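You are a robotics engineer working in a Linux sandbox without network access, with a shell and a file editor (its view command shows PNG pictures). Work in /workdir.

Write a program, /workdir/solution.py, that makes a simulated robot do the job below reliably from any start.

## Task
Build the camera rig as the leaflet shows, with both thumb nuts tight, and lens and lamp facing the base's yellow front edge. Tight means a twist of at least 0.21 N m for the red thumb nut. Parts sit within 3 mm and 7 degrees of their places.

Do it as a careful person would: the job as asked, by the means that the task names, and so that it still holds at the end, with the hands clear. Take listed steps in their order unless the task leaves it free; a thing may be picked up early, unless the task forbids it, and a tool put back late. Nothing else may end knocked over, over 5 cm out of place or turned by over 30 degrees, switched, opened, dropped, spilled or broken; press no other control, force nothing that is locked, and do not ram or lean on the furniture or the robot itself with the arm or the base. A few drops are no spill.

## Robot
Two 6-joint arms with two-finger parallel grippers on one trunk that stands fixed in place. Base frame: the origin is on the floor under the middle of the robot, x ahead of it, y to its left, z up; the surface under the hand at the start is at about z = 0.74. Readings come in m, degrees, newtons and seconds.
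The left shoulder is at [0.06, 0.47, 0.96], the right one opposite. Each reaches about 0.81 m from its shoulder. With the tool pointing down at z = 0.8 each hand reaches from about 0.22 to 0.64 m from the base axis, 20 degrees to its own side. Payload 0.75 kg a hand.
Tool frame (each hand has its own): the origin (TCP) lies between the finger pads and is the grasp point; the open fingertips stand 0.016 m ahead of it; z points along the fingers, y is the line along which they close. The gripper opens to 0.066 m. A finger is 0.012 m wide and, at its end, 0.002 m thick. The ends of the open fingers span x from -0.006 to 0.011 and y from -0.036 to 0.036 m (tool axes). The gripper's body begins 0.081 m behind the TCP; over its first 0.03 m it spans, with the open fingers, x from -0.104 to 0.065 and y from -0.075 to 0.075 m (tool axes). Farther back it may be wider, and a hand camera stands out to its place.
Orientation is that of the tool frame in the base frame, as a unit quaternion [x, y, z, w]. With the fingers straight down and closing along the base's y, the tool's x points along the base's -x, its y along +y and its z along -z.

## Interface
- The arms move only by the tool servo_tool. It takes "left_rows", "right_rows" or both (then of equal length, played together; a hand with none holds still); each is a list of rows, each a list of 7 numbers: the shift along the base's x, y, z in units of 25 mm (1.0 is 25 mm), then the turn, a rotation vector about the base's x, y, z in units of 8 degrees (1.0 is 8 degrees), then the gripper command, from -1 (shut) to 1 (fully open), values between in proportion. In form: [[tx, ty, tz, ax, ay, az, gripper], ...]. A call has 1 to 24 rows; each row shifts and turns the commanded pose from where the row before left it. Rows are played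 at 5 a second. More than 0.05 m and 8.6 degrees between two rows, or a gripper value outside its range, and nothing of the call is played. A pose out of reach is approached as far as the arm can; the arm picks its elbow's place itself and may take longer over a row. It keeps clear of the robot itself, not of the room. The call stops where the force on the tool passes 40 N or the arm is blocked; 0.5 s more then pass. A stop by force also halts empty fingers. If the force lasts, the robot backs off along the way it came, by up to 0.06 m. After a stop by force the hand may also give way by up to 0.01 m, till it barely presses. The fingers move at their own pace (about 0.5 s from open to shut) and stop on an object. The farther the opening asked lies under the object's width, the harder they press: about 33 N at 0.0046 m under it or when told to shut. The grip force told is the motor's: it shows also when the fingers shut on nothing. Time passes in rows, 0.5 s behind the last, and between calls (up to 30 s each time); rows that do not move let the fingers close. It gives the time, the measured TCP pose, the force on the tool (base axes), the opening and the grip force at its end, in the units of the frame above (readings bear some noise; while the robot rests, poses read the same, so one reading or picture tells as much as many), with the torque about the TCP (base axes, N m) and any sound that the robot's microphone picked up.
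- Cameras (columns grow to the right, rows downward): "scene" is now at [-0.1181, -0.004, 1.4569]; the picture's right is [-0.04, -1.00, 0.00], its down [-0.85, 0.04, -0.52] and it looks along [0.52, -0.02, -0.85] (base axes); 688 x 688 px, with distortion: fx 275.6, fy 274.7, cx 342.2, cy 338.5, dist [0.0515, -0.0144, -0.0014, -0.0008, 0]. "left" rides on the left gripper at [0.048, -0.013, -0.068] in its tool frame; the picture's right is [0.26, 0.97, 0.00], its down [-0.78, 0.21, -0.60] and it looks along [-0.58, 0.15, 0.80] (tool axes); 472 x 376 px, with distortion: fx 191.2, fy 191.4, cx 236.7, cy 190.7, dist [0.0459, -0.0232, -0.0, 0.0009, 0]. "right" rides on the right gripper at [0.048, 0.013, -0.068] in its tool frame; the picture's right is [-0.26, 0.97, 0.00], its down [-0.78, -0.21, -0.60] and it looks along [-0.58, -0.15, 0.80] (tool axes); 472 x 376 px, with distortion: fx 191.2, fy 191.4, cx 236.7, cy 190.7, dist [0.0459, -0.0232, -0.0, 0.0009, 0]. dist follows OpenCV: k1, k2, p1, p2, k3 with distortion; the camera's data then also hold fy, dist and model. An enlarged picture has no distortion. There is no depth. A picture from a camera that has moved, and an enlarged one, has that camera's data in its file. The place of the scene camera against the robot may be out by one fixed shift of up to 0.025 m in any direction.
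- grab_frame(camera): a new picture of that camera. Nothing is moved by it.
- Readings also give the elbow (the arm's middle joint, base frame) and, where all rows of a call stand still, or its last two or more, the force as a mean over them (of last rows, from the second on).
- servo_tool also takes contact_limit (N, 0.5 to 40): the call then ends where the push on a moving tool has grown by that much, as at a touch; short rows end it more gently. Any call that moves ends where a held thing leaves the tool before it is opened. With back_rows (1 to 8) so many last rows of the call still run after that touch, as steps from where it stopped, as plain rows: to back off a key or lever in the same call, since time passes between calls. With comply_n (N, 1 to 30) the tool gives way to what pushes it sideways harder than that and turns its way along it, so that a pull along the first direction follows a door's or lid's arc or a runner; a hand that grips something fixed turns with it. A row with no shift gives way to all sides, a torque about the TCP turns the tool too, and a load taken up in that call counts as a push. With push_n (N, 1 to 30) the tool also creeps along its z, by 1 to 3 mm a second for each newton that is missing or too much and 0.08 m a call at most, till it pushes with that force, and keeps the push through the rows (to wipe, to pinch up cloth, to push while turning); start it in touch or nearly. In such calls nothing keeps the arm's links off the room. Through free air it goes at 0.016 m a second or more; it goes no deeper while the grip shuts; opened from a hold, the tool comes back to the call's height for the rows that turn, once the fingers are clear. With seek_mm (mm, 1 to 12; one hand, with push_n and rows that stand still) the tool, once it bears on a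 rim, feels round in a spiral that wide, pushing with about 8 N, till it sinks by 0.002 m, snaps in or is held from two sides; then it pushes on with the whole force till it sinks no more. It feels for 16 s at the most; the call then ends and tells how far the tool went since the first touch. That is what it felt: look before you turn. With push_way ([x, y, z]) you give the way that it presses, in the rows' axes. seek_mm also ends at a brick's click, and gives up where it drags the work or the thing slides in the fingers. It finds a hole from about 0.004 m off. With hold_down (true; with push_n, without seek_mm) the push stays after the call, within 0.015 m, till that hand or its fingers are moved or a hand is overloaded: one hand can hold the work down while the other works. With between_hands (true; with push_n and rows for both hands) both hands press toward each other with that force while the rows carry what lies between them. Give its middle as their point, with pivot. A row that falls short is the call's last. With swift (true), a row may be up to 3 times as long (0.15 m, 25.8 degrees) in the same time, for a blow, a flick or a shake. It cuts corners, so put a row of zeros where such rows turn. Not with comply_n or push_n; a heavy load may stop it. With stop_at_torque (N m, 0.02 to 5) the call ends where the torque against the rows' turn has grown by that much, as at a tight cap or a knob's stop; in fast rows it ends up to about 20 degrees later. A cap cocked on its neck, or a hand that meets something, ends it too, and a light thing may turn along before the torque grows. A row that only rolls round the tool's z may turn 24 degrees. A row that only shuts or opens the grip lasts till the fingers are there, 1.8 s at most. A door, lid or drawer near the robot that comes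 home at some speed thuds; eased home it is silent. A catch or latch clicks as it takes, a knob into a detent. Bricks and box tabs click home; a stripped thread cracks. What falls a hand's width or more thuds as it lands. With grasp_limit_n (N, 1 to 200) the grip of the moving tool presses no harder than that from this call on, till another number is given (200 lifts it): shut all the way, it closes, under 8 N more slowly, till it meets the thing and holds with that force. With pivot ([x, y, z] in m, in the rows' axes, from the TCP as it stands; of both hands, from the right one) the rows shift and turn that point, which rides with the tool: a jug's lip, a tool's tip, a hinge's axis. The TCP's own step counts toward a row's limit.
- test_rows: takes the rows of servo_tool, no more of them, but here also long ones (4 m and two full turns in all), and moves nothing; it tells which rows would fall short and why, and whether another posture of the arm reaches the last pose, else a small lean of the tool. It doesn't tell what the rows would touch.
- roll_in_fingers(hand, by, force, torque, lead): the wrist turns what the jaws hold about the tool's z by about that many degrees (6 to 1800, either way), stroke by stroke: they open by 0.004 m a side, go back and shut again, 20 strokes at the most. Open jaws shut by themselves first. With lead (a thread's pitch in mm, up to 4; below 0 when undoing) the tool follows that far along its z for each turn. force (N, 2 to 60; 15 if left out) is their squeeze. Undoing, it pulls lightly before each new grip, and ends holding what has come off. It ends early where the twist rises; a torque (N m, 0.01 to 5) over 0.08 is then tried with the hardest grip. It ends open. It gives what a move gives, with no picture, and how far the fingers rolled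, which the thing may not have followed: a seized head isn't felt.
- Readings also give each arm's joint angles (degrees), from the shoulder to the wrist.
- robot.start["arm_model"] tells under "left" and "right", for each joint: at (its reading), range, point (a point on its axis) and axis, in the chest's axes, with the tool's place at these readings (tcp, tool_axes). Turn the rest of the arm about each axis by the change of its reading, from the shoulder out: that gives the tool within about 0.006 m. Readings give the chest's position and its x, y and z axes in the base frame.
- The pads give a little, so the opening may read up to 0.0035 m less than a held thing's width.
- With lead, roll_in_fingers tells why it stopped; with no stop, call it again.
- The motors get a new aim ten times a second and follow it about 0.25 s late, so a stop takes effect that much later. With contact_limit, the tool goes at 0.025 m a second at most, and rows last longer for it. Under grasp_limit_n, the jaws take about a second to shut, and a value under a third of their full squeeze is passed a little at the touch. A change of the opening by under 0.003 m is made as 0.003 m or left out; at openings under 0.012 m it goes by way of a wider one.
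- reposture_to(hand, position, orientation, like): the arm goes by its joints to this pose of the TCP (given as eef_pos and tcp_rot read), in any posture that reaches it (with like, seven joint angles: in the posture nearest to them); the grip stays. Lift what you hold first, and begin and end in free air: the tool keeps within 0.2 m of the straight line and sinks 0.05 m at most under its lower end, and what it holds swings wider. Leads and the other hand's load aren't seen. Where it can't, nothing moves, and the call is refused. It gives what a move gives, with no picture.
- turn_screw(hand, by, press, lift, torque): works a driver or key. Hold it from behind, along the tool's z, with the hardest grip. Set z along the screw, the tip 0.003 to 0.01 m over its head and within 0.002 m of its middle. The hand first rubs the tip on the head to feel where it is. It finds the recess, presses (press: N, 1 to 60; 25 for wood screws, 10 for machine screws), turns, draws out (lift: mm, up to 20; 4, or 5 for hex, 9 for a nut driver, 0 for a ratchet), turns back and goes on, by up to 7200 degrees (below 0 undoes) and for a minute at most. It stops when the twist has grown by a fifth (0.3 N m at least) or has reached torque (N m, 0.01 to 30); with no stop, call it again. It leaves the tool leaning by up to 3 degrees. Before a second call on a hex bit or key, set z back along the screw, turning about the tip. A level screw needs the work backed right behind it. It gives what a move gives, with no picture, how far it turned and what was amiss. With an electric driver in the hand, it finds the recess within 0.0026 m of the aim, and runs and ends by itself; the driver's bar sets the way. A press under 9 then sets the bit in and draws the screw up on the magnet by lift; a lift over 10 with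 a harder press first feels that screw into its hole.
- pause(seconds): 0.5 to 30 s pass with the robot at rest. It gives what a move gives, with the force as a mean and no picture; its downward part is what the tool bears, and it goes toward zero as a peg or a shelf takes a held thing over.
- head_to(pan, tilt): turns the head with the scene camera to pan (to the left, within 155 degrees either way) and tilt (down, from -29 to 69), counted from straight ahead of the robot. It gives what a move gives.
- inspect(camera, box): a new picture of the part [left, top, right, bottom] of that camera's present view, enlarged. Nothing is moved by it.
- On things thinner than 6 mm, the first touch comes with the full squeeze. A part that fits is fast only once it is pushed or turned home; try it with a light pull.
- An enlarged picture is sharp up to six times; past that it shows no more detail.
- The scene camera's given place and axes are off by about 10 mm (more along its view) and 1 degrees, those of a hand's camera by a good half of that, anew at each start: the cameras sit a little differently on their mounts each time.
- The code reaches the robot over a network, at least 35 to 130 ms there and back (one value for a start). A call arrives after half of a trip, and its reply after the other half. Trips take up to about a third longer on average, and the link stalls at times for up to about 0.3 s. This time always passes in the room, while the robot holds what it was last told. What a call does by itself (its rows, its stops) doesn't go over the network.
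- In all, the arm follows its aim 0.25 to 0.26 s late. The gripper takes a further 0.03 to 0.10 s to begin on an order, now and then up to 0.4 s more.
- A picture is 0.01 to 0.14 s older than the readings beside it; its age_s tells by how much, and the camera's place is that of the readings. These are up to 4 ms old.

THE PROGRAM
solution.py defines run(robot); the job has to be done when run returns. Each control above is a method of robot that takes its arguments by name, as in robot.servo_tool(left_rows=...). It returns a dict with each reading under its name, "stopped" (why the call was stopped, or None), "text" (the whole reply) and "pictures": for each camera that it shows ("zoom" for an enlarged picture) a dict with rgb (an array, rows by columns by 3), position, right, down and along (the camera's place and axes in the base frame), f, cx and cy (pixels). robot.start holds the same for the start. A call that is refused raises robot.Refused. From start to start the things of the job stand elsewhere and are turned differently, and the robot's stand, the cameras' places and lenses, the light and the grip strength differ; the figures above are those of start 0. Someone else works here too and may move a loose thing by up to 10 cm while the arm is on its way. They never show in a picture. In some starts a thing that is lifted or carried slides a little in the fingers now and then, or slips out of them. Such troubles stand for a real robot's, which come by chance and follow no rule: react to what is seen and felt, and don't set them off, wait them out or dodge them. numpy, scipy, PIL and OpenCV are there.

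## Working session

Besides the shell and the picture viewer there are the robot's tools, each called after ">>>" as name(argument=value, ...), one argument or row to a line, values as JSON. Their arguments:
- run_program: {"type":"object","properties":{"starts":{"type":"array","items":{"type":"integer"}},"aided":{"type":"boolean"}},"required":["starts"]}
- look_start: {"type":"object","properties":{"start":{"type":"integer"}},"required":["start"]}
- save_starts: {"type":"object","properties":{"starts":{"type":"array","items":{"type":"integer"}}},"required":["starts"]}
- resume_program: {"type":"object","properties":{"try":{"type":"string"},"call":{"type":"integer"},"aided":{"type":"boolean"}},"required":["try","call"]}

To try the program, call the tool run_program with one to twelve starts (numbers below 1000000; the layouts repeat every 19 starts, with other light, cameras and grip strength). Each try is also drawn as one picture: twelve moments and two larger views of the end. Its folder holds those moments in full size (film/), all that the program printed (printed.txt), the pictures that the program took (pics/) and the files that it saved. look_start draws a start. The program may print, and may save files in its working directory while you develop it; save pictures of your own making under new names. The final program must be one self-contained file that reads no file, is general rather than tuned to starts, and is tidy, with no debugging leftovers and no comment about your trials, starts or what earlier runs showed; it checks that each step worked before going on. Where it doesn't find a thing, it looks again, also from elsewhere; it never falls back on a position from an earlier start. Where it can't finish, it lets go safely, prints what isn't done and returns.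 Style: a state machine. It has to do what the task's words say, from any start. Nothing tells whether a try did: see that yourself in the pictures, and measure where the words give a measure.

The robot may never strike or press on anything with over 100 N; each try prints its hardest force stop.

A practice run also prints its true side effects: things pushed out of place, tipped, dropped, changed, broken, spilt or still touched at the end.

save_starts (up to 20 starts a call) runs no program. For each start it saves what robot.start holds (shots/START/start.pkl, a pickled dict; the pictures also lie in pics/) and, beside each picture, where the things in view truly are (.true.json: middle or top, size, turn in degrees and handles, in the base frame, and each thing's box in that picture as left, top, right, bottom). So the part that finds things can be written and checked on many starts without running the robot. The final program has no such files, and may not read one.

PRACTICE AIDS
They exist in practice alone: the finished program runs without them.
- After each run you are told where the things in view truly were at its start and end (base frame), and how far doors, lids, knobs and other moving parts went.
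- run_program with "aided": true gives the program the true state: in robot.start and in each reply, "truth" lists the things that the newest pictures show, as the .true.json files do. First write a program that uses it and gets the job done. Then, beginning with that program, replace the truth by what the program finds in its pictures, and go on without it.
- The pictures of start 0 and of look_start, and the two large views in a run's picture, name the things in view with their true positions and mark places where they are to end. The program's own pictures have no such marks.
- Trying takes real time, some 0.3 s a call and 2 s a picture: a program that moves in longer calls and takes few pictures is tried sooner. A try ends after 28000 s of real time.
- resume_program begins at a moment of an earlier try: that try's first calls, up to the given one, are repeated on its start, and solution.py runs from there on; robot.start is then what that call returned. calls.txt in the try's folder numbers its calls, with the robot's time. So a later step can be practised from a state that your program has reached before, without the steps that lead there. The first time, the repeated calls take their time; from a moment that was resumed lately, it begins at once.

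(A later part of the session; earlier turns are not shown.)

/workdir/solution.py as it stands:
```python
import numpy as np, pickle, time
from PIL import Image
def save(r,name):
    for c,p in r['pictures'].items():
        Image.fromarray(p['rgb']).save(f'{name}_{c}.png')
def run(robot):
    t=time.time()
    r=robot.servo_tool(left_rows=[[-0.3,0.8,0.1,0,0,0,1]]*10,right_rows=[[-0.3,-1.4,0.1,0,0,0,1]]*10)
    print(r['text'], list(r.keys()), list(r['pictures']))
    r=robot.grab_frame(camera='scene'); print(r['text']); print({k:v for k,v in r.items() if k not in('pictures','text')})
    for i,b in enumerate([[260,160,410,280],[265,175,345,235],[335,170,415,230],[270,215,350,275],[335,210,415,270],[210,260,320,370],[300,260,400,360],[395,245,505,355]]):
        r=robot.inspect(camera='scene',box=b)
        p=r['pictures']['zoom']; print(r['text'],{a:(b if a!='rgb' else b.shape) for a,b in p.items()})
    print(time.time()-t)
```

View /workdir/runs/002_start0/pics/003_zoom.png

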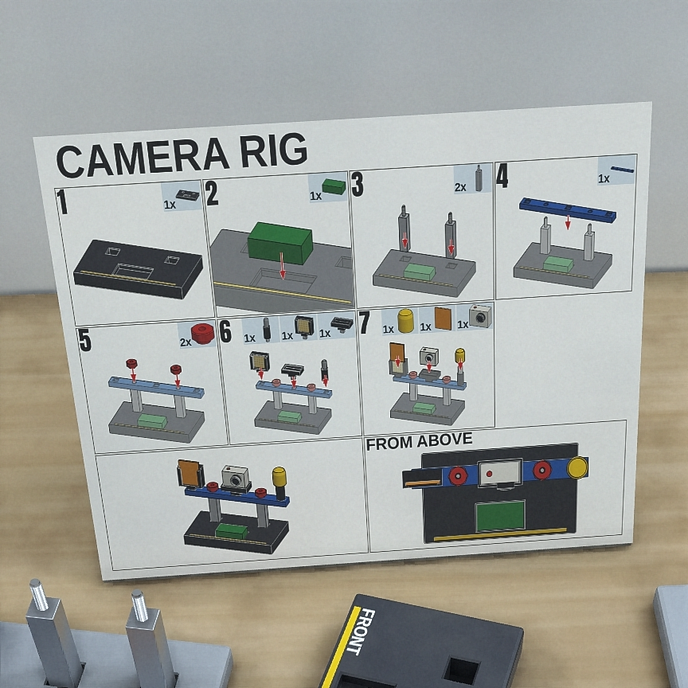

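View /workdir/runs/002_start0/pics/008_zoom.png

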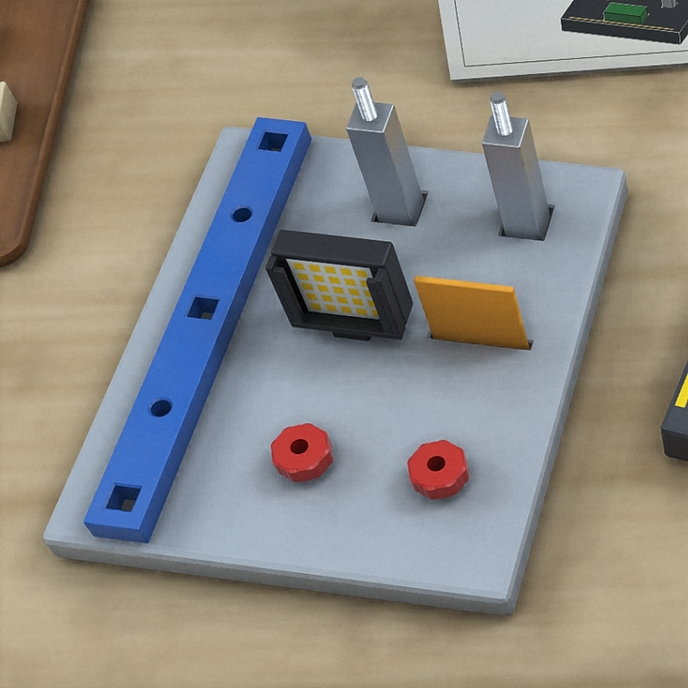

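View /workdir/runs/002_start0/pics/009_zoom.png

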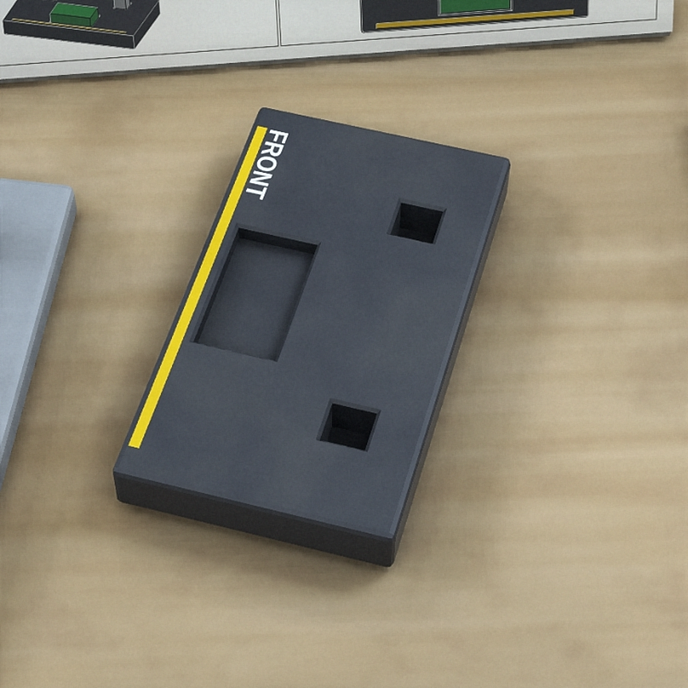

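View /workdir/runs/002_start0/pics/010_zoom.png

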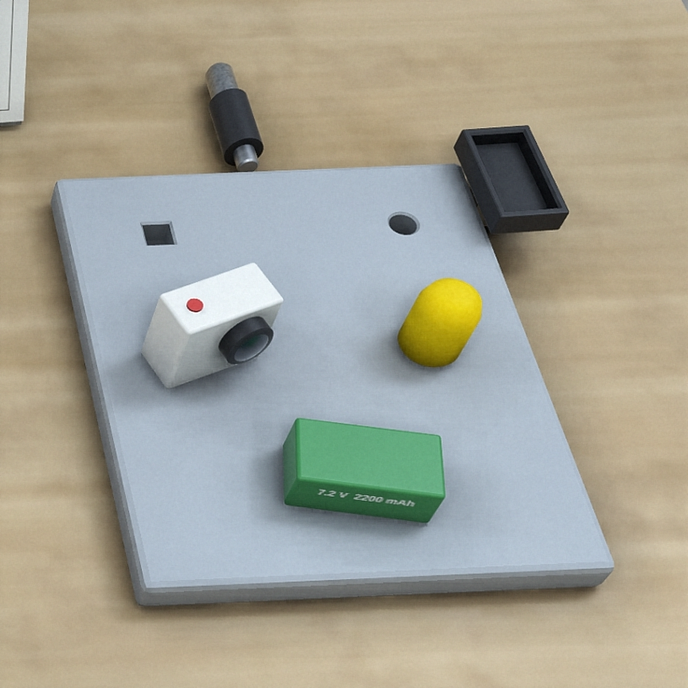

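View /workdir/runs/002_start0/film.png

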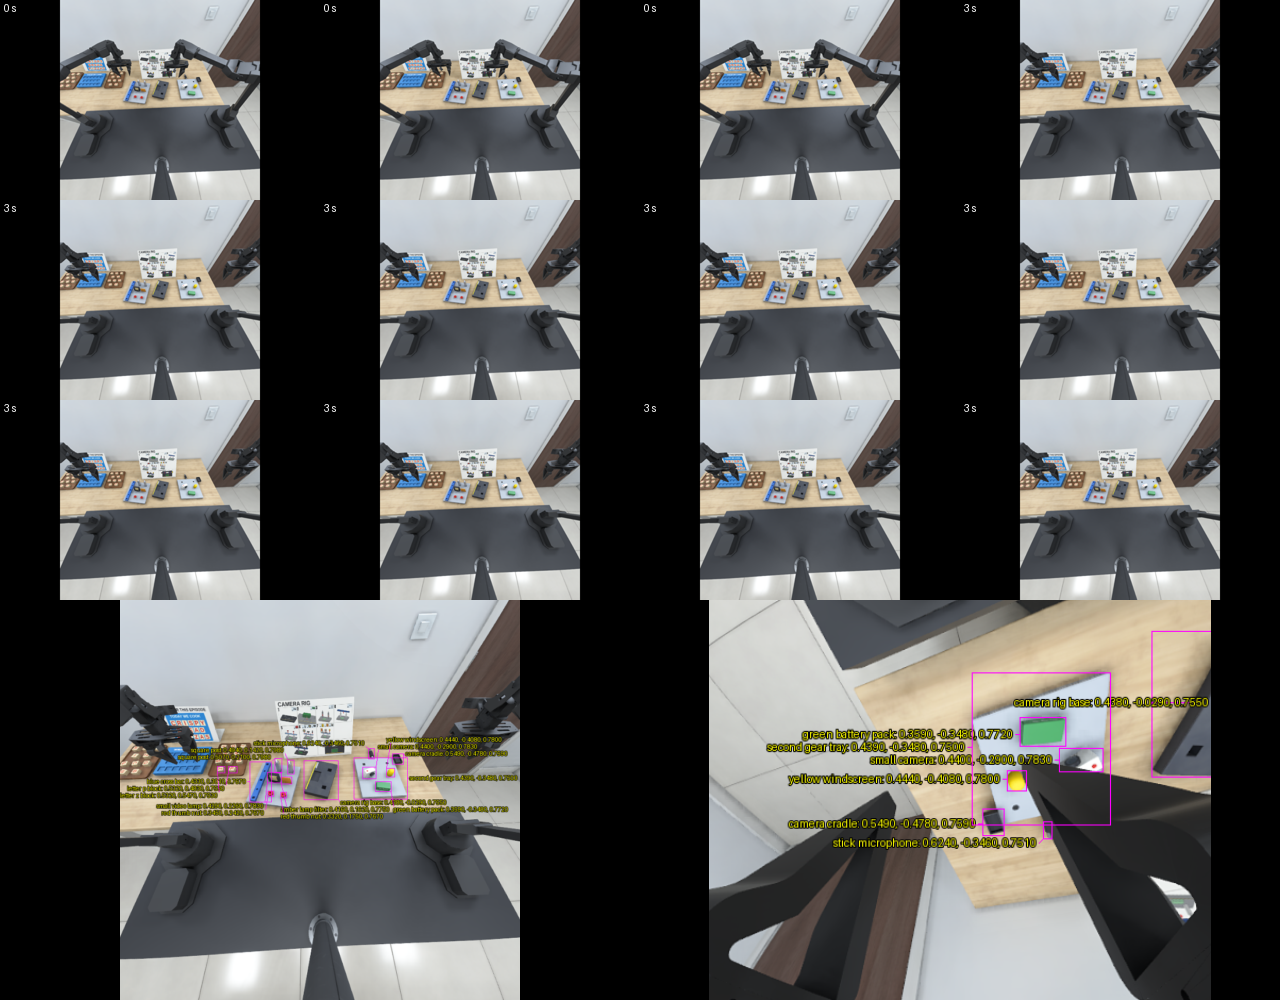

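```bash
cd /workdir; python3 -c "
from PIL import Image
ims=[Image.open(f'runs/002_start0/pics/00{i}_zoom.png') for i in (4,5,6,7)]
W=Image.new('RGB',(1376,1376))
for i,m in enumerate(ims): W.paste(m,((i%2)*688,(i//2)*688))
W.save('pics/leaf.png')
W=Image.new('RGB',(4*460,5*260))
for s in range(19):
    m=Image.open(f'shots/{s}/pics/000_scene.png').crop((114,140,574,400)); W.paste(m,((s%4)*460,(s//4)*260))
W.save('pics/all.png')
"
python3 - <<'EOF'
import json
for s in range(19):
    seen={}
    for c in ('scene','left','right'):
        for t in json.load(open(f'/workdir/shots/{s}/pics/000_{c}.true.json'))['things']:
            seen[(t['name'],tuple(t['centre']))]=t
    print('---',s)
    print('; '.join(f"{t['name'].split()[-1] if 'tray' not in t['name'] else t['name'][:3]} {t['centre'][0]:.3f},{t['centre'][1]:.3f},{t['centre'][2]:.3f} y{t['yaw']:.0f}"+(f" T{t['tilt']}" if t['tilt'] else '') for t in seen.values()))
EOF
```

```text
--- 0
base 0.438,-0.029,0.755 y161; post 0.507,0.210,0.798 y-101; post 0.494,0.142,0.798 y-101; bar 0.433,0.301,0.767 y-11; cradle 0.549,-0.478,0.759 y-178; camera 0.440,-0.290,0.783 y-70; lamp 0.429,0.226,0.783 y-101; filter 0.416,0.162,0.775 y-101; microphone 0.624,-0.346,0.751 y91 T90; windscreen 0.444,-0.408,0.780 y-90; pack 0.359,-0.348,0.772 y-102; nut 0.345,0.242,0.767 y-101; nut 0.332,0.175,0.767 y-101; fir 0.419,0.228,0.750 y-101; sec 0.439,-0.348,0.750 y-90; block 0.532,0.483,0.753 y-98
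--- 1
base 0.464,-0.088,0.755 y-15; post 0.536,0.162,0.798 y-90; post 0.536,0.092,0.798 y-90; bar 0.446,0.237,0.767 y0; cradle 0.585,-0.303,0.759 y21; camera 0.432,-0.324,0.783 y-55; lamp 0.456,0.162,0.783 y-90; filter 0.456,0.097,0.775 y-90; microphone 0.551,-0.426,0.787 y-75; windscreen 0.466,-0.438,0.780 y-75; pack 0.368,-0.401,0.772 y-87; nut 0.371,0.162,0.767 y-90; nut 0.371,0.094,0.767 y-90; fir 0.446,0.162,0.750 y-90; sec 0.446,-0.381,0.750 y-75
--- 2
base 0.522,-0.005,0.755 y-93; post 0.584,0.264,0.798 y-92; post 0.581,0.194,0.798 y-92; bar 0.496,0.342,0.767 y-2; cradle 0.605,-0.170,0.754 y153 T61; camera 0.505,-0.242,0.783 y-87; lamp 0.504,0.266,0.783 y-92; filter 0.502,0.201,0.775 y-92; microphone 0.434,-0.461,0.751 y163 T90; windscreen 0.474,-0.357,0.780 y-107; pack 0.410,-0.274,0.772 y-119; nut 0.419,0.269,0.767 y-92; nut 0.417,0.201,0.767 y-92; fir 0.494,0.267,0.750 y-92; sec 0.487,-0.298,0.750 y-107
--- 3
base 0.532,0.030,0.755 y-162; post 0.626,0.329,0.798 y-81; post 0.637,0.260,0.798 y-81; bar 0.526,0.389,0.767 y9; cradle 0.697,-0.189,0.758 y-125 T41; camera 0.513,-0.183,0.783 y-62; lamp 0.547,0.316,0.783 y-81; filter 0.557,0.252,0.775 y-81; microphone 0.535,-0.406,0.751 y6 T90; windscreen 0.534,-0.300,0.780 y-82; pack 0.441,-0.253,0.772 y-94; nut 0.463,0.303,0.767 y-81; nut 0.473,0.236,0.767 y-81; fir 0.537,0.315,0.750 y-81; sec 0.521,-0.241,0.750 y-82; block 0.632,0.583,0.753 y-98
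--- 4
base 0.495,0.026,0.755 y-174; post 0.575,0.284,0.798 y-104; post 0.558,0.216,0.798 y-104; bar 0.506,0.378,0.767 y-14; cradle 0.484,-0.457,0.754 y-1 T61; camera 0.473,-0.244,0.783 y-69; lamp 0.498,0.303,0.783 y-104; filter 0.482,0.240,0.775 y-104; microphone 0.565,-0.370,0.787 y-89; windscreen 0.480,-0.362,0.780 y-89; pack 0.394,-0.304,0.772 y-101; nut 0.415,0.323,0.767 y-104; nut 0.399,0.257,0.767 y-104; fir 0.488,0.305,0.750 y-104; block 0.582,0.533,0.753 y-98; block 0.644,0.505,0.753 y-176
--- 5
base 0.433,-0.091,0.755 y-3; post 0.483,0.246,0.798 y-96; post 0.476,0.176,0.798 y-96; bar 0.402,0.330,0.767 y-6; cradle 0.496,-0.264,0.767 y-70; camera 0.414,-0.300,0.783 y-50; lamp 0.404,0.255,0.783 y-96; filter 0.397,0.190,0.775 y-96; microphone 0.542,-0.391,0.787 y-70; windscreen 0.458,-0.411,0.780 y-70; pack 0.358,-0.383,0.772 y-82; nut 0.319,0.264,0.767 y-96; nut 0.312,0.196,0.767 y-96; fir 0.394,0.256,0.750 y-96; sec 0.433,-0.356,0.750 y-70; block 0.532,0.533,0.753 y-98
--- 6
base 0.451,-0.106,0.755 y-107; post 0.532,0.184,0.798 y-90; post 0.532,0.114,0.798 y-90; bar 0.442,0.260,0.767 y0; cradle 0.586,-0.343,0.754 y-81 T61; camera 0.405,-0.376,0.783 y-63; lamp 0.452,0.185,0.783 y-90; filter 0.452,0.120,0.775 y-90; microphone 0.511,-0.492,0.787 y-83; windscreen 0.425,-0.493,0.780 y-83; pack 0.333,-0.444,0.772 y-95; nut 0.367,0.185,0.767 y-90; nut 0.367,0.117,0.767 y-90; fir 0.442,0.185,0.750 y-90; sec 0.412,-0.434,0.750 y-83; leaflet 0.744,-0.150,0.873 y-83
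--- 7
base 0.522,-0.040,0.755 y-98; post 0.557,0.253,0.798 y-83; post 0.565,0.183,0.798 y-83; bar 0.459,0.317,0.767 y7; cradle 0.353,-0.211,0.754 y-5 T61; camera 0.453,-0.320,0.783 y-75; lamp 0.478,0.243,0.783 y-83; filter 0.485,0.179,0.775 y-83; microphone 0.530,-0.456,0.787 y-95; windscreen 0.447,-0.439,0.780 y-95; pack 0.367,-0.371,0.772 y-107; nut 0.393,0.233,0.767 y-83; nut 0.401,0.166,0.767 y-83; fir 0.468,0.242,0.750 y-83
--- 8
base 0.458,0.006,0.755 y-72; post 0.538,0.321,0.798 y-85; post 0.545,0.251,0.798 y-85; bar 0.442,0.387,0.767 y5; cradle 0.306,-0.140,0.759 y-17 T90; camera 0.426,-0.257,0.783 y-69; lamp 0.459,0.314,0.783 y-85; filter 0.465,0.249,0.775 y-85; microphone 0.624,-0.434,0.751 y-88 T90; windscreen 0.431,-0.375,0.780 y-89; pack 0.345,-0.316,0.772 y-101; nut 0.374,0.306,0.767 y-85; nut 0.380,0.238,0.767 y-85; fir 0.449,0.313,0.750 y-85; block 0.532,0.533,0.753 y-98; block 0.594,0.505,0.753 y-176
--- 9
base 0.430,-0.018,0.755 y-118; post 0.502,0.268,0.798 y-95; post 0.495,0.198,0.798 y-95; bar 0.419,0.351,0.767 y-5; cradle 0.560,-0.269,0.767 y-100; camera 0.471,-0.260,0.783 y-80; lamp 0.422,0.275,0.783 y-95; filter 0.416,0.211,0.775 y-95; microphone 0.536,-0.402,0.787 y-100; windscreen 0.454,-0.378,0.780 y-100; pack 0.381,-0.304,0.772 y-112; nut 0.337,0.283,0.767 y-95; nut 0.331,0.216,0.767 y-95; fir 0.412,0.276,0.750 y-95; sec 0.460,-0.318,0.750 y-100
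--- 10
base 0.456,-0.129,0.755 y-13; post 0.540,0.147,0.798 y-92; post 0.538,0.077,0.798 y-92; bar 0.453,0.225,0.767 y-2; cradle 0.563,-0.255,0.758 y94 T41; camera 0.430,-0.345,0.783 y-68; lamp 0.460,0.150,0.783 y-92; filter 0.458,0.085,0.775 y-92; microphone 0.584,-0.493,0.779 y179; windscreen 0.438,-0.463,0.780 y-88; pack 0.351,-0.406,0.772 y-100; nut 0.375,0.153,0.767 y-92; nut 0.373,0.085,0.767 y-92; fir 0.450,0.150,0.750 y-92; sec 0.431,-0.403,0.750 y-88; leaflet 0.730,-0.070,0.873 y-82
--- 11
base 0.448,0.022,0.755 y164; post 0.528,0.322,0.798 y-86; post 0.533,0.252,0.798 y-86; bar 0.432,0.390,0.767 y4; cradle 0.492,-0.141,0.754 y176 T61; camera 0.414,-0.245,0.783 y-68; lamp 0.448,0.316,0.783 y-86; filter 0.453,0.251,0.775 y-86; microphone 0.610,-0.361,0.751 y91 T90; windscreen 0.423,-0.363,0.780 y-88; pack 0.336,-0.307,0.772 y-100; nut 0.363,0.309,0.767 y-86; nut 0.368,0.241,0.767 y-86; fir 0.438,0.315,0.750 y-86; sec 0.415,-0.304,0.750 y-88
--- 12
base 0.496,-0.014,0.755 y-97; post 0.550,0.322,0.798 y-83; post 0.559,0.252,0.798 y-83; bar 0.452,0.385,0.767 y7; cradle 0.621,-0.145,0.758 y-76 T41; camera 0.491,-0.242,0.783 y-70; lamp 0.471,0.312,0.783 y-83; filter 0.479,0.247,0.775 y-83; microphone 0.601,-0.475,0.751 y-5 T90; windscreen 0.495,-0.360,0.780 y-90; pack 0.410,-0.300,0.772 y-102; nut 0.386,0.301,0.767 y-83; nut 0.395,0.234,0.767 y-83; sec 0.490,-0.300,0.750 y-90; fir 0.461,0.310,0.750 y-83
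--- 13
base 0.459,-0.050,0.755 y-142; post 0.509,0.266,0.798 y-87; post 0.513,0.196,0.798 y-87; bar 0.416,0.337,0.767 y3; cradle 0.444,-0.514,0.754 y-28 T61; camera 0.441,-0.291,0.783 y-70; lamp 0.429,0.262,0.783 y-87; filter 0.432,0.198,0.775 y-87; microphone 0.530,-0.420,0.787 y-90; windscreen 0.445,-0.410,0.780 y-90; pack 0.360,-0.350,0.772 y-102; nut 0.344,0.258,0.767 y-87; nut 0.348,0.190,0.767 y-87; fir 0.419,0.262,0.750 y-87; sec 0.440,-0.350,0.750 y-90; block 0.532,0.483,0.753 y-98
--- 14
base 0.435,-0.151,0.755 y-92; post 0.543,0.168,0.798 y-88; post 0.546,0.098,0.798 y-88; bar 0.451,0.240,0.767 y2; cradle 0.527,-0.341,0.754 y173 T61; camera 0.433,-0.442,0.783 y-67; lamp 0.463,0.165,0.783 y-88; filter 0.466,0.100,0.775 y-88; microphone 0.528,-0.566,0.787 y-87; windscreen 0.443,-0.560,0.780 y-87; pack 0.355,-0.504,0.772 y-99; nut 0.378,0.162,0.767 y-88; nut 0.381,0.094,0.767 y-88; fir 0.453,0.165,0.750 y-88; sec 0.435,-0.500,0.750 y-87; leaflet 0.734,-0.154,0.873 y-95
--- 15
base 0.524,0.002,0.755 y136; post 0.558,0.296,0.798 y-83; post 0.566,0.227,0.798 y-83; bar 0.459,0.359,0.767 y7; cradle 0.494,-0.434,0.759 y96; camera 0.423,-0.231,0.783 y-56; lamp 0.478,0.286,0.783 y-83; filter 0.486,0.221,0.775 y-83; microphone 0.540,-0.335,0.787 y-76; windscreen 0.455,-0.345,0.780 y-76; pack 0.358,-0.307,0.772 y-88; nut 0.394,0.275,0.767 y-83; nut 0.403,0.208,0.767 y-83; fir 0.468,0.285,0.750 y-83; sec 0.436,-0.288,0.750 y-76; block 0.582,0.533,0.753 y-98
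--- 16
base 0.518,-0.077,0.755 y-80; post 0.582,0.224,0.798 y-80; post 0.594,0.155,0.798 y-80; bar 0.481,0.283,0.767 y10; cradle 0.667,-0.442,0.754 y-99 T61; camera 0.485,-0.299,0.783 y-68; lamp 0.503,0.211,0.783 y-80; filter 0.514,0.147,0.775 y-80; microphone 0.579,-0.424,0.787 y-88; windscreen 0.494,-0.417,0.780 y-88; pack 0.407,-0.360,0.772 y-100; nut 0.419,0.197,0.767 y-80; nut 0.431,0.130,0.767 y-80; fir 0.493,0.209,0.750 y-80; sec 0.487,-0.357,0.750 y-88; block 0.582,0.483,0.753 y-98
--- 17
base 0.454,-0.103,0.755 y-67; post 0.536,0.209,0.798 y-91; post 0.535,0.139,0.798 y-91; bar 0.448,0.286,0.767 y-1; cradle 0.501,-0.322,0.767 y-86; camera 0.413,-0.336,0.783 y-66; lamp 0.456,0.211,0.783 y-91; filter 0.455,0.146,0.775 y-91; microphone 0.556,-0.547,0.751 y4 T90; windscreen 0.426,-0.454,0.780 y-86; pack 0.337,-0.400,0.772 y-98; nut 0.371,0.213,0.767 y-91; nut 0.370,0.145,0.767 y-91; fir 0.446,0.211,0.750 y-91; sec 0.417,-0.394,0.750 y-86; block 0.532,0.433,0.753 y-98
--- 18
base 0.571,-0.084,0.755 y-16; post 0.601,0.174,0.798 y-89; post 0.602,0.104,0.798 y-89; bar 0.509,0.247,0.767 y1; cradle 0.599,-0.560,0.754 y-15 T61; camera 0.541,-0.341,0.783 y-70; lamp 0.521,0.172,0.783 y-89; filter 0.522,0.108,0.775 y-89; microphone 0.519,-0.565,0.751 y-1 T90; windscreen 0.545,-0.460,0.780 y-90; pack 0.460,-0.400,0.772 y-102; nut 0.436,0.171,0.767 y-89; nut 0.437,0.103,0.767 y-89; fir 0.511,0.172,0.750 y-89; sec 0.540,-0.400,0.750 y-90
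```

View /workdir/pics/leaf.png

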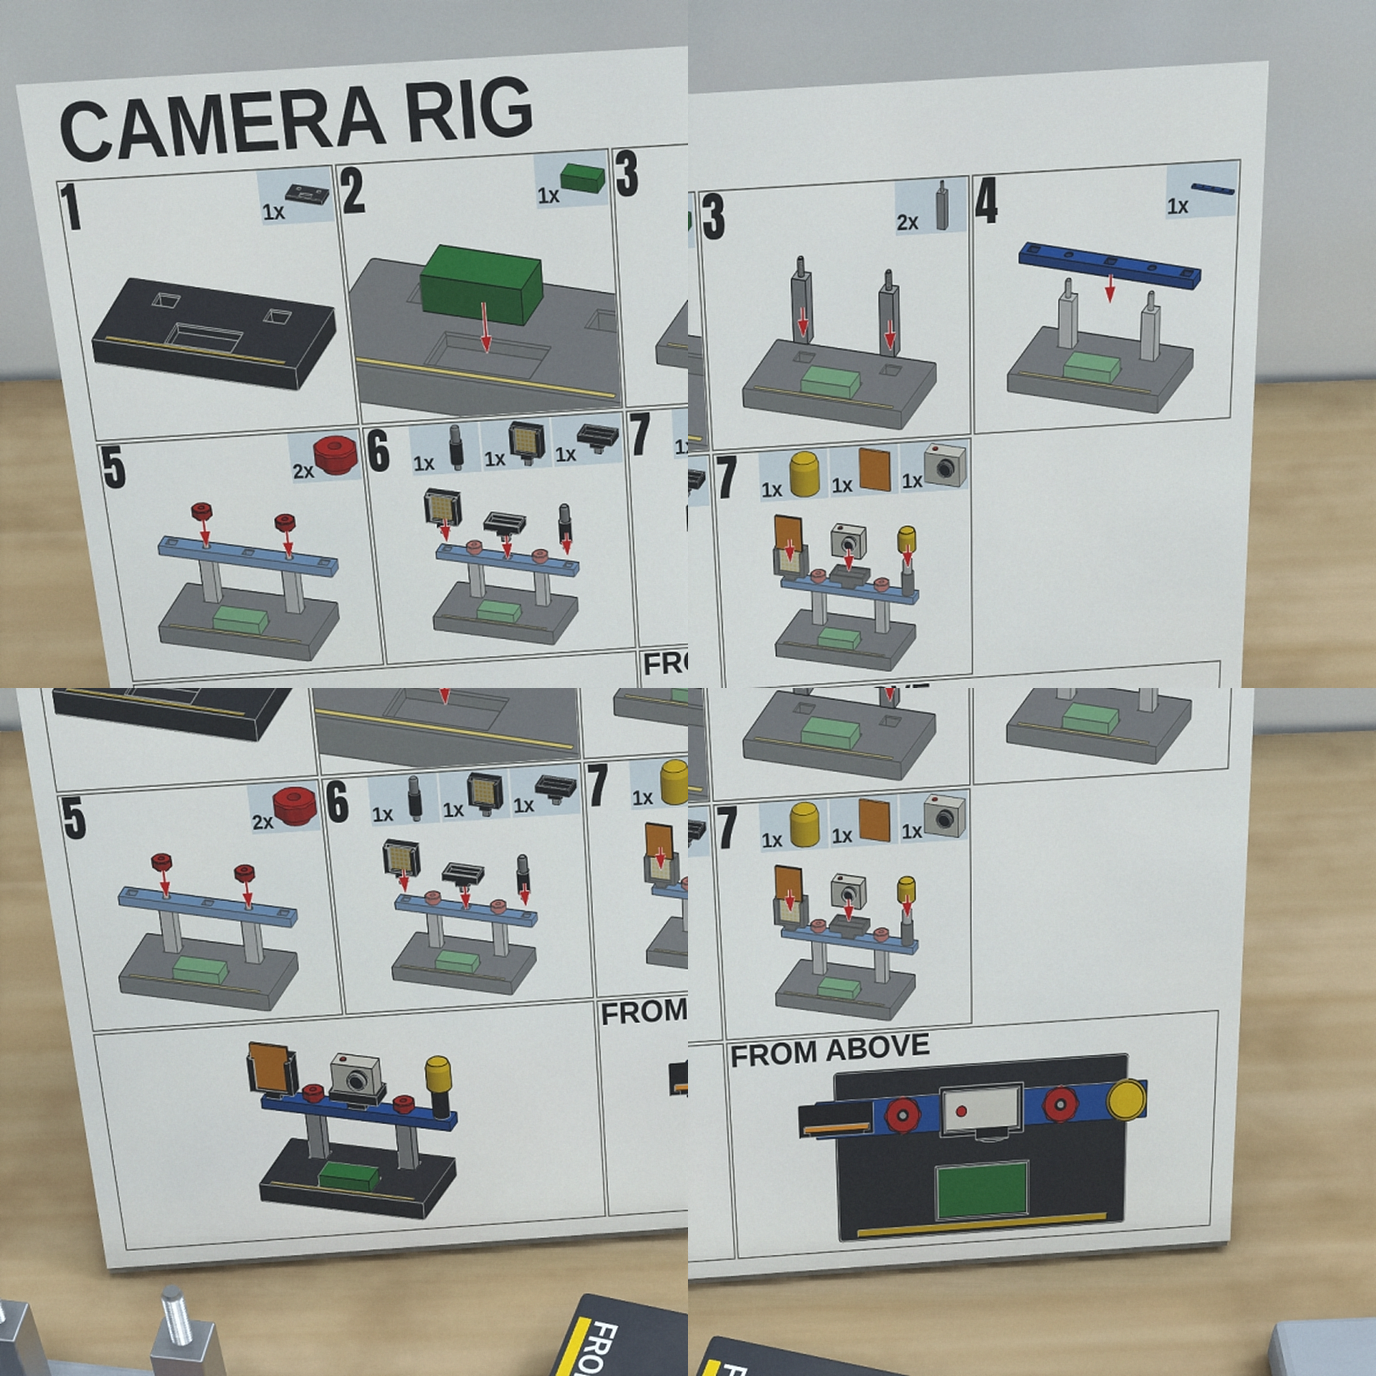

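View /workdir/pics/all.png

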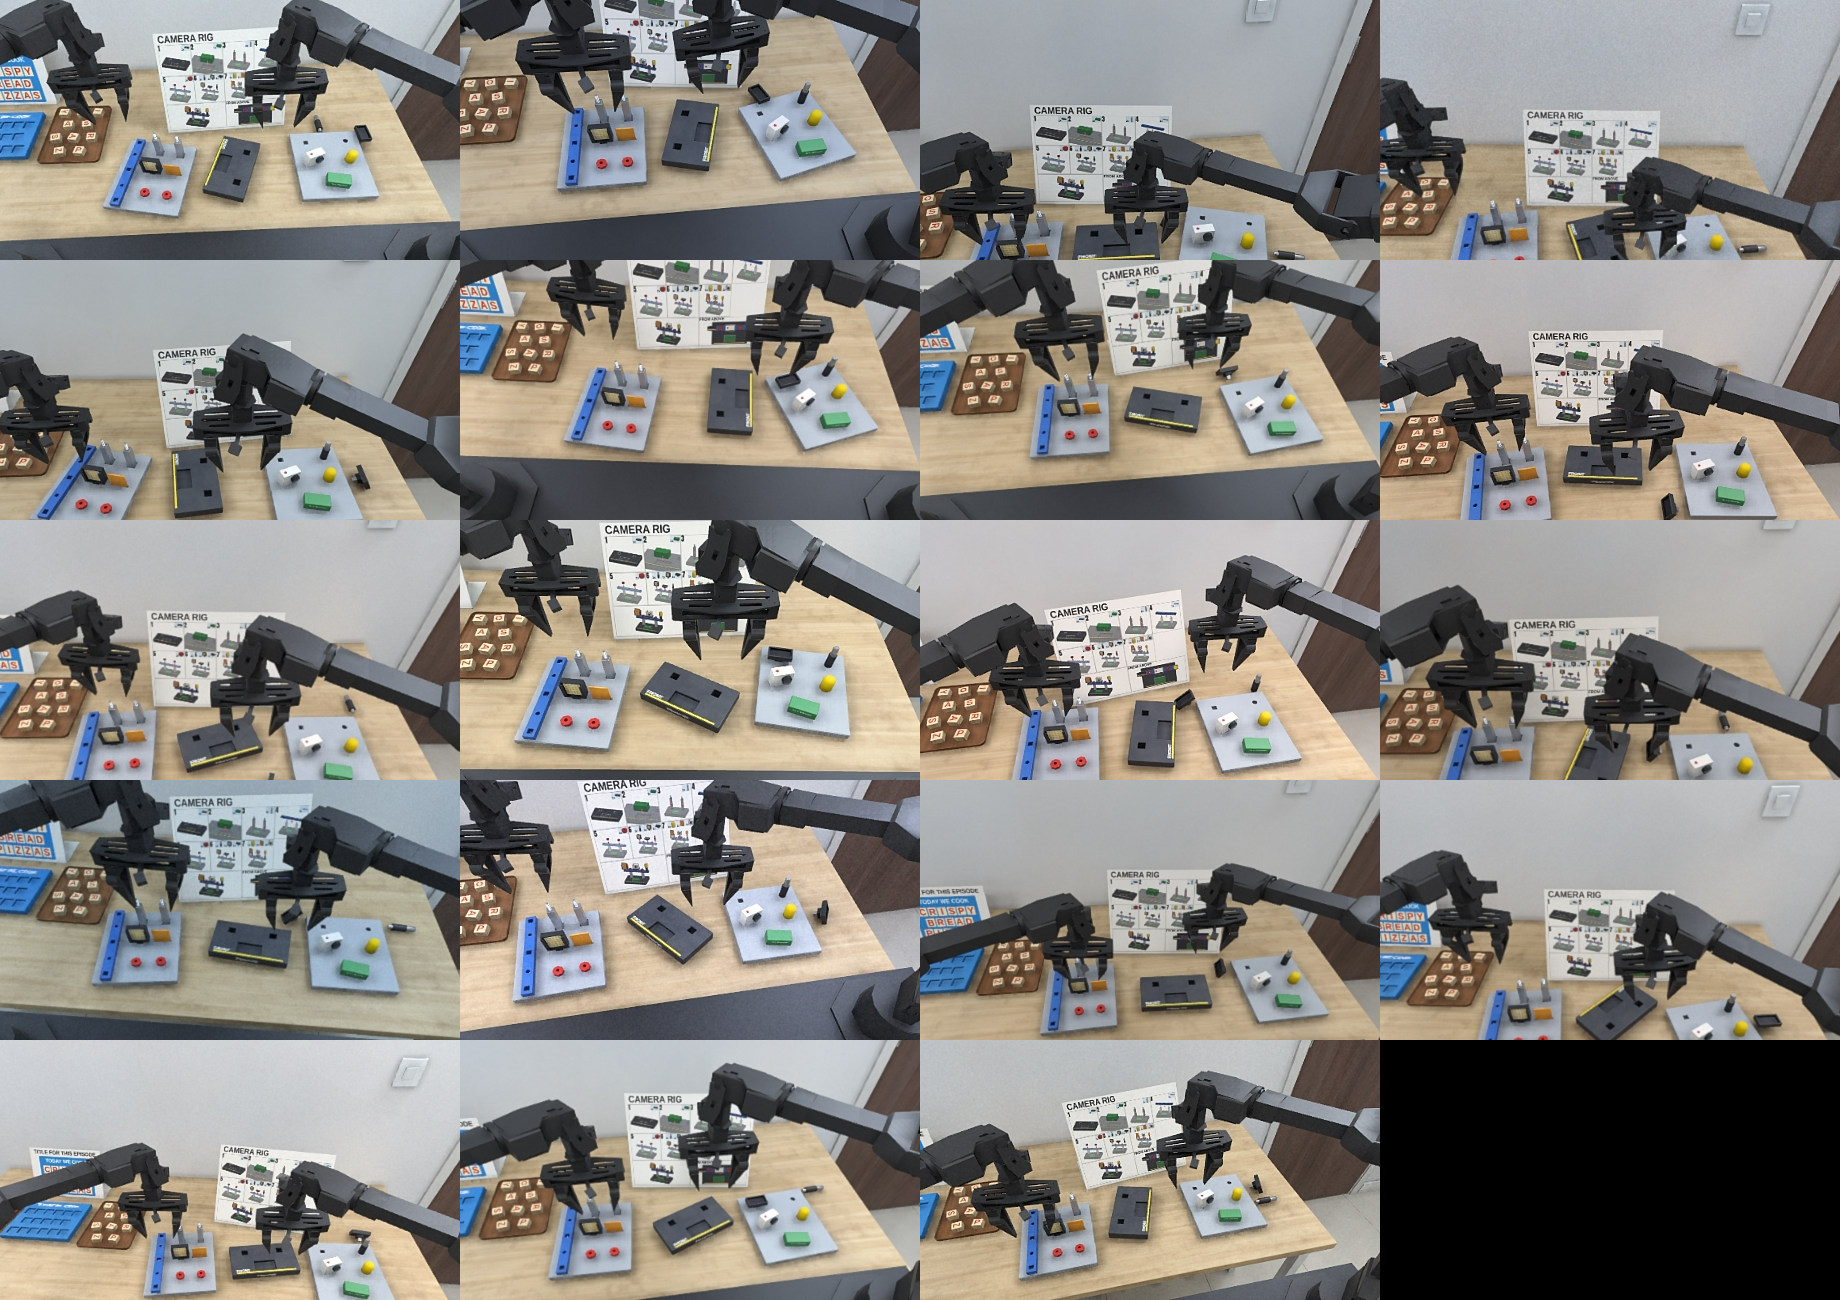

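```bash
mkdir -p /workdir/dev /workdir/src; cd /workdir; cat > dev/basic.py <<'EOF'
import numpy as np, pickle, time, os
from scipy.spatial.transform import Rotation as Rot
np.set_printoptions(precision=4, suppress=True, linewidth=160)
def toolR(az, tilt=0.0, roll=0.0):
    R0=np.array([[-1,0,0],[0,1,0],[0,0,-1.]])
    return Rot.from_euler('z',az,degrees=True).as_matrix()@Rot.from_euler('y',-tilt,degrees=True).as_matrix()@R0@Rot.from_euler('z',roll,degrees=True).as_matrix()
class Arm:
    def __init__(s,robot,side):
        s.robot=robot; s.side=side; s.r=robot.start
        s.p,s.R=s.read(); s.g=1
    def read(s):
        return np.array(s.r[s.side+'_eef_pos']),Rot.from_quat(s.r[s.side+'_tcp_rot']).as_matrix()
    def go(s,p,R=None,g=None,step=0.025,hold=0,**kw):
        p=np.array(p,float); R=s.R if R is None else R
        if g is not None: s.g=g
        d=p-s.p; w=Rot.from_matrix(R@s.R.T).as_rotvec(degrees=True)
        n=max(1,int(np.ceil(max(np.linalg.norm(d)/step,np.linalg.norm(w)/7))))
        rows=[list(d/n/0.025)+list(w/n/8)+[s.g]]*n+[[0]*6+[s.g]]*hold
        while rows:
            s.r=s.robot.servo_tool(**{s.side+'_rows':rows[:24]},**kw); rows=rows[24:]
            if s.r['stopped']: print('STOP',s.r['stopped']); break
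        s.p,s.R=p,R
        return s.r
    def show(s,tag=''):
        p,R=s.read()
        print(tag,'t%.1f'%s.r['time_s'],'cmd',s.p,'err mm',np.round((p-s.p)*1000,1),'deg',np.round(Rot.from_matrix(R@s.R.T).as_rotvec(degrees=True),2),'F',s.r[s.side+'_wrist_force'],'T',s.r[s.side+'_wrist_torque'],'w',s.r[s.side+'_width'],'q',s.r[s.side+'_joint angles'])
EOF
cat dev/basic.py > solution.py; cat >> solution.py <<'EOF'
def run(robot):
    print(os.getcwd(), os.cpu_count(), os.path.exists('/workdir/dev'), time.time())
    t0=time.time()
    a=Arm(robot,'right')
    a.go([0.42,-0.2,0.92],toolR(0)); a.show('far')
    a.go(a.p); a.show('zero')
    a.go(a.p,hold=5); a.show('zero')
    for ax in range(3):
        for d in [1,1,1,1,-1,-1,-1,-1,-1,-1,-1,-1,-1,-1,3,3]:
            e=np.zeros(3); e[ax]=d/1000
            a.go(a.p+e); a.show('ax%d %+d'%(ax,d))
    print(time.time()-t0)
    for i in range(3):
        t0=time.time(); r=robot.grab_frame(camera='right'); print('pic',time.time()-t0)
    for i in range(3):
        t0=time.time(); r=robot.inspect(camera='right',box=[100,100,300,300]); print('zoom',time.time()-t0, r['pictures']['zoom']['rgb'].shape)
    t0=time.time(); r=robot.pause(seconds=20); print('pause',time.time()-t0)
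    t0=time.time(); A=np.random.rand(1000,1000); [A@A for _ in range(5)]; print('mat',time.time()-t0, time.time())
EOF
```

```text
(no output)
```

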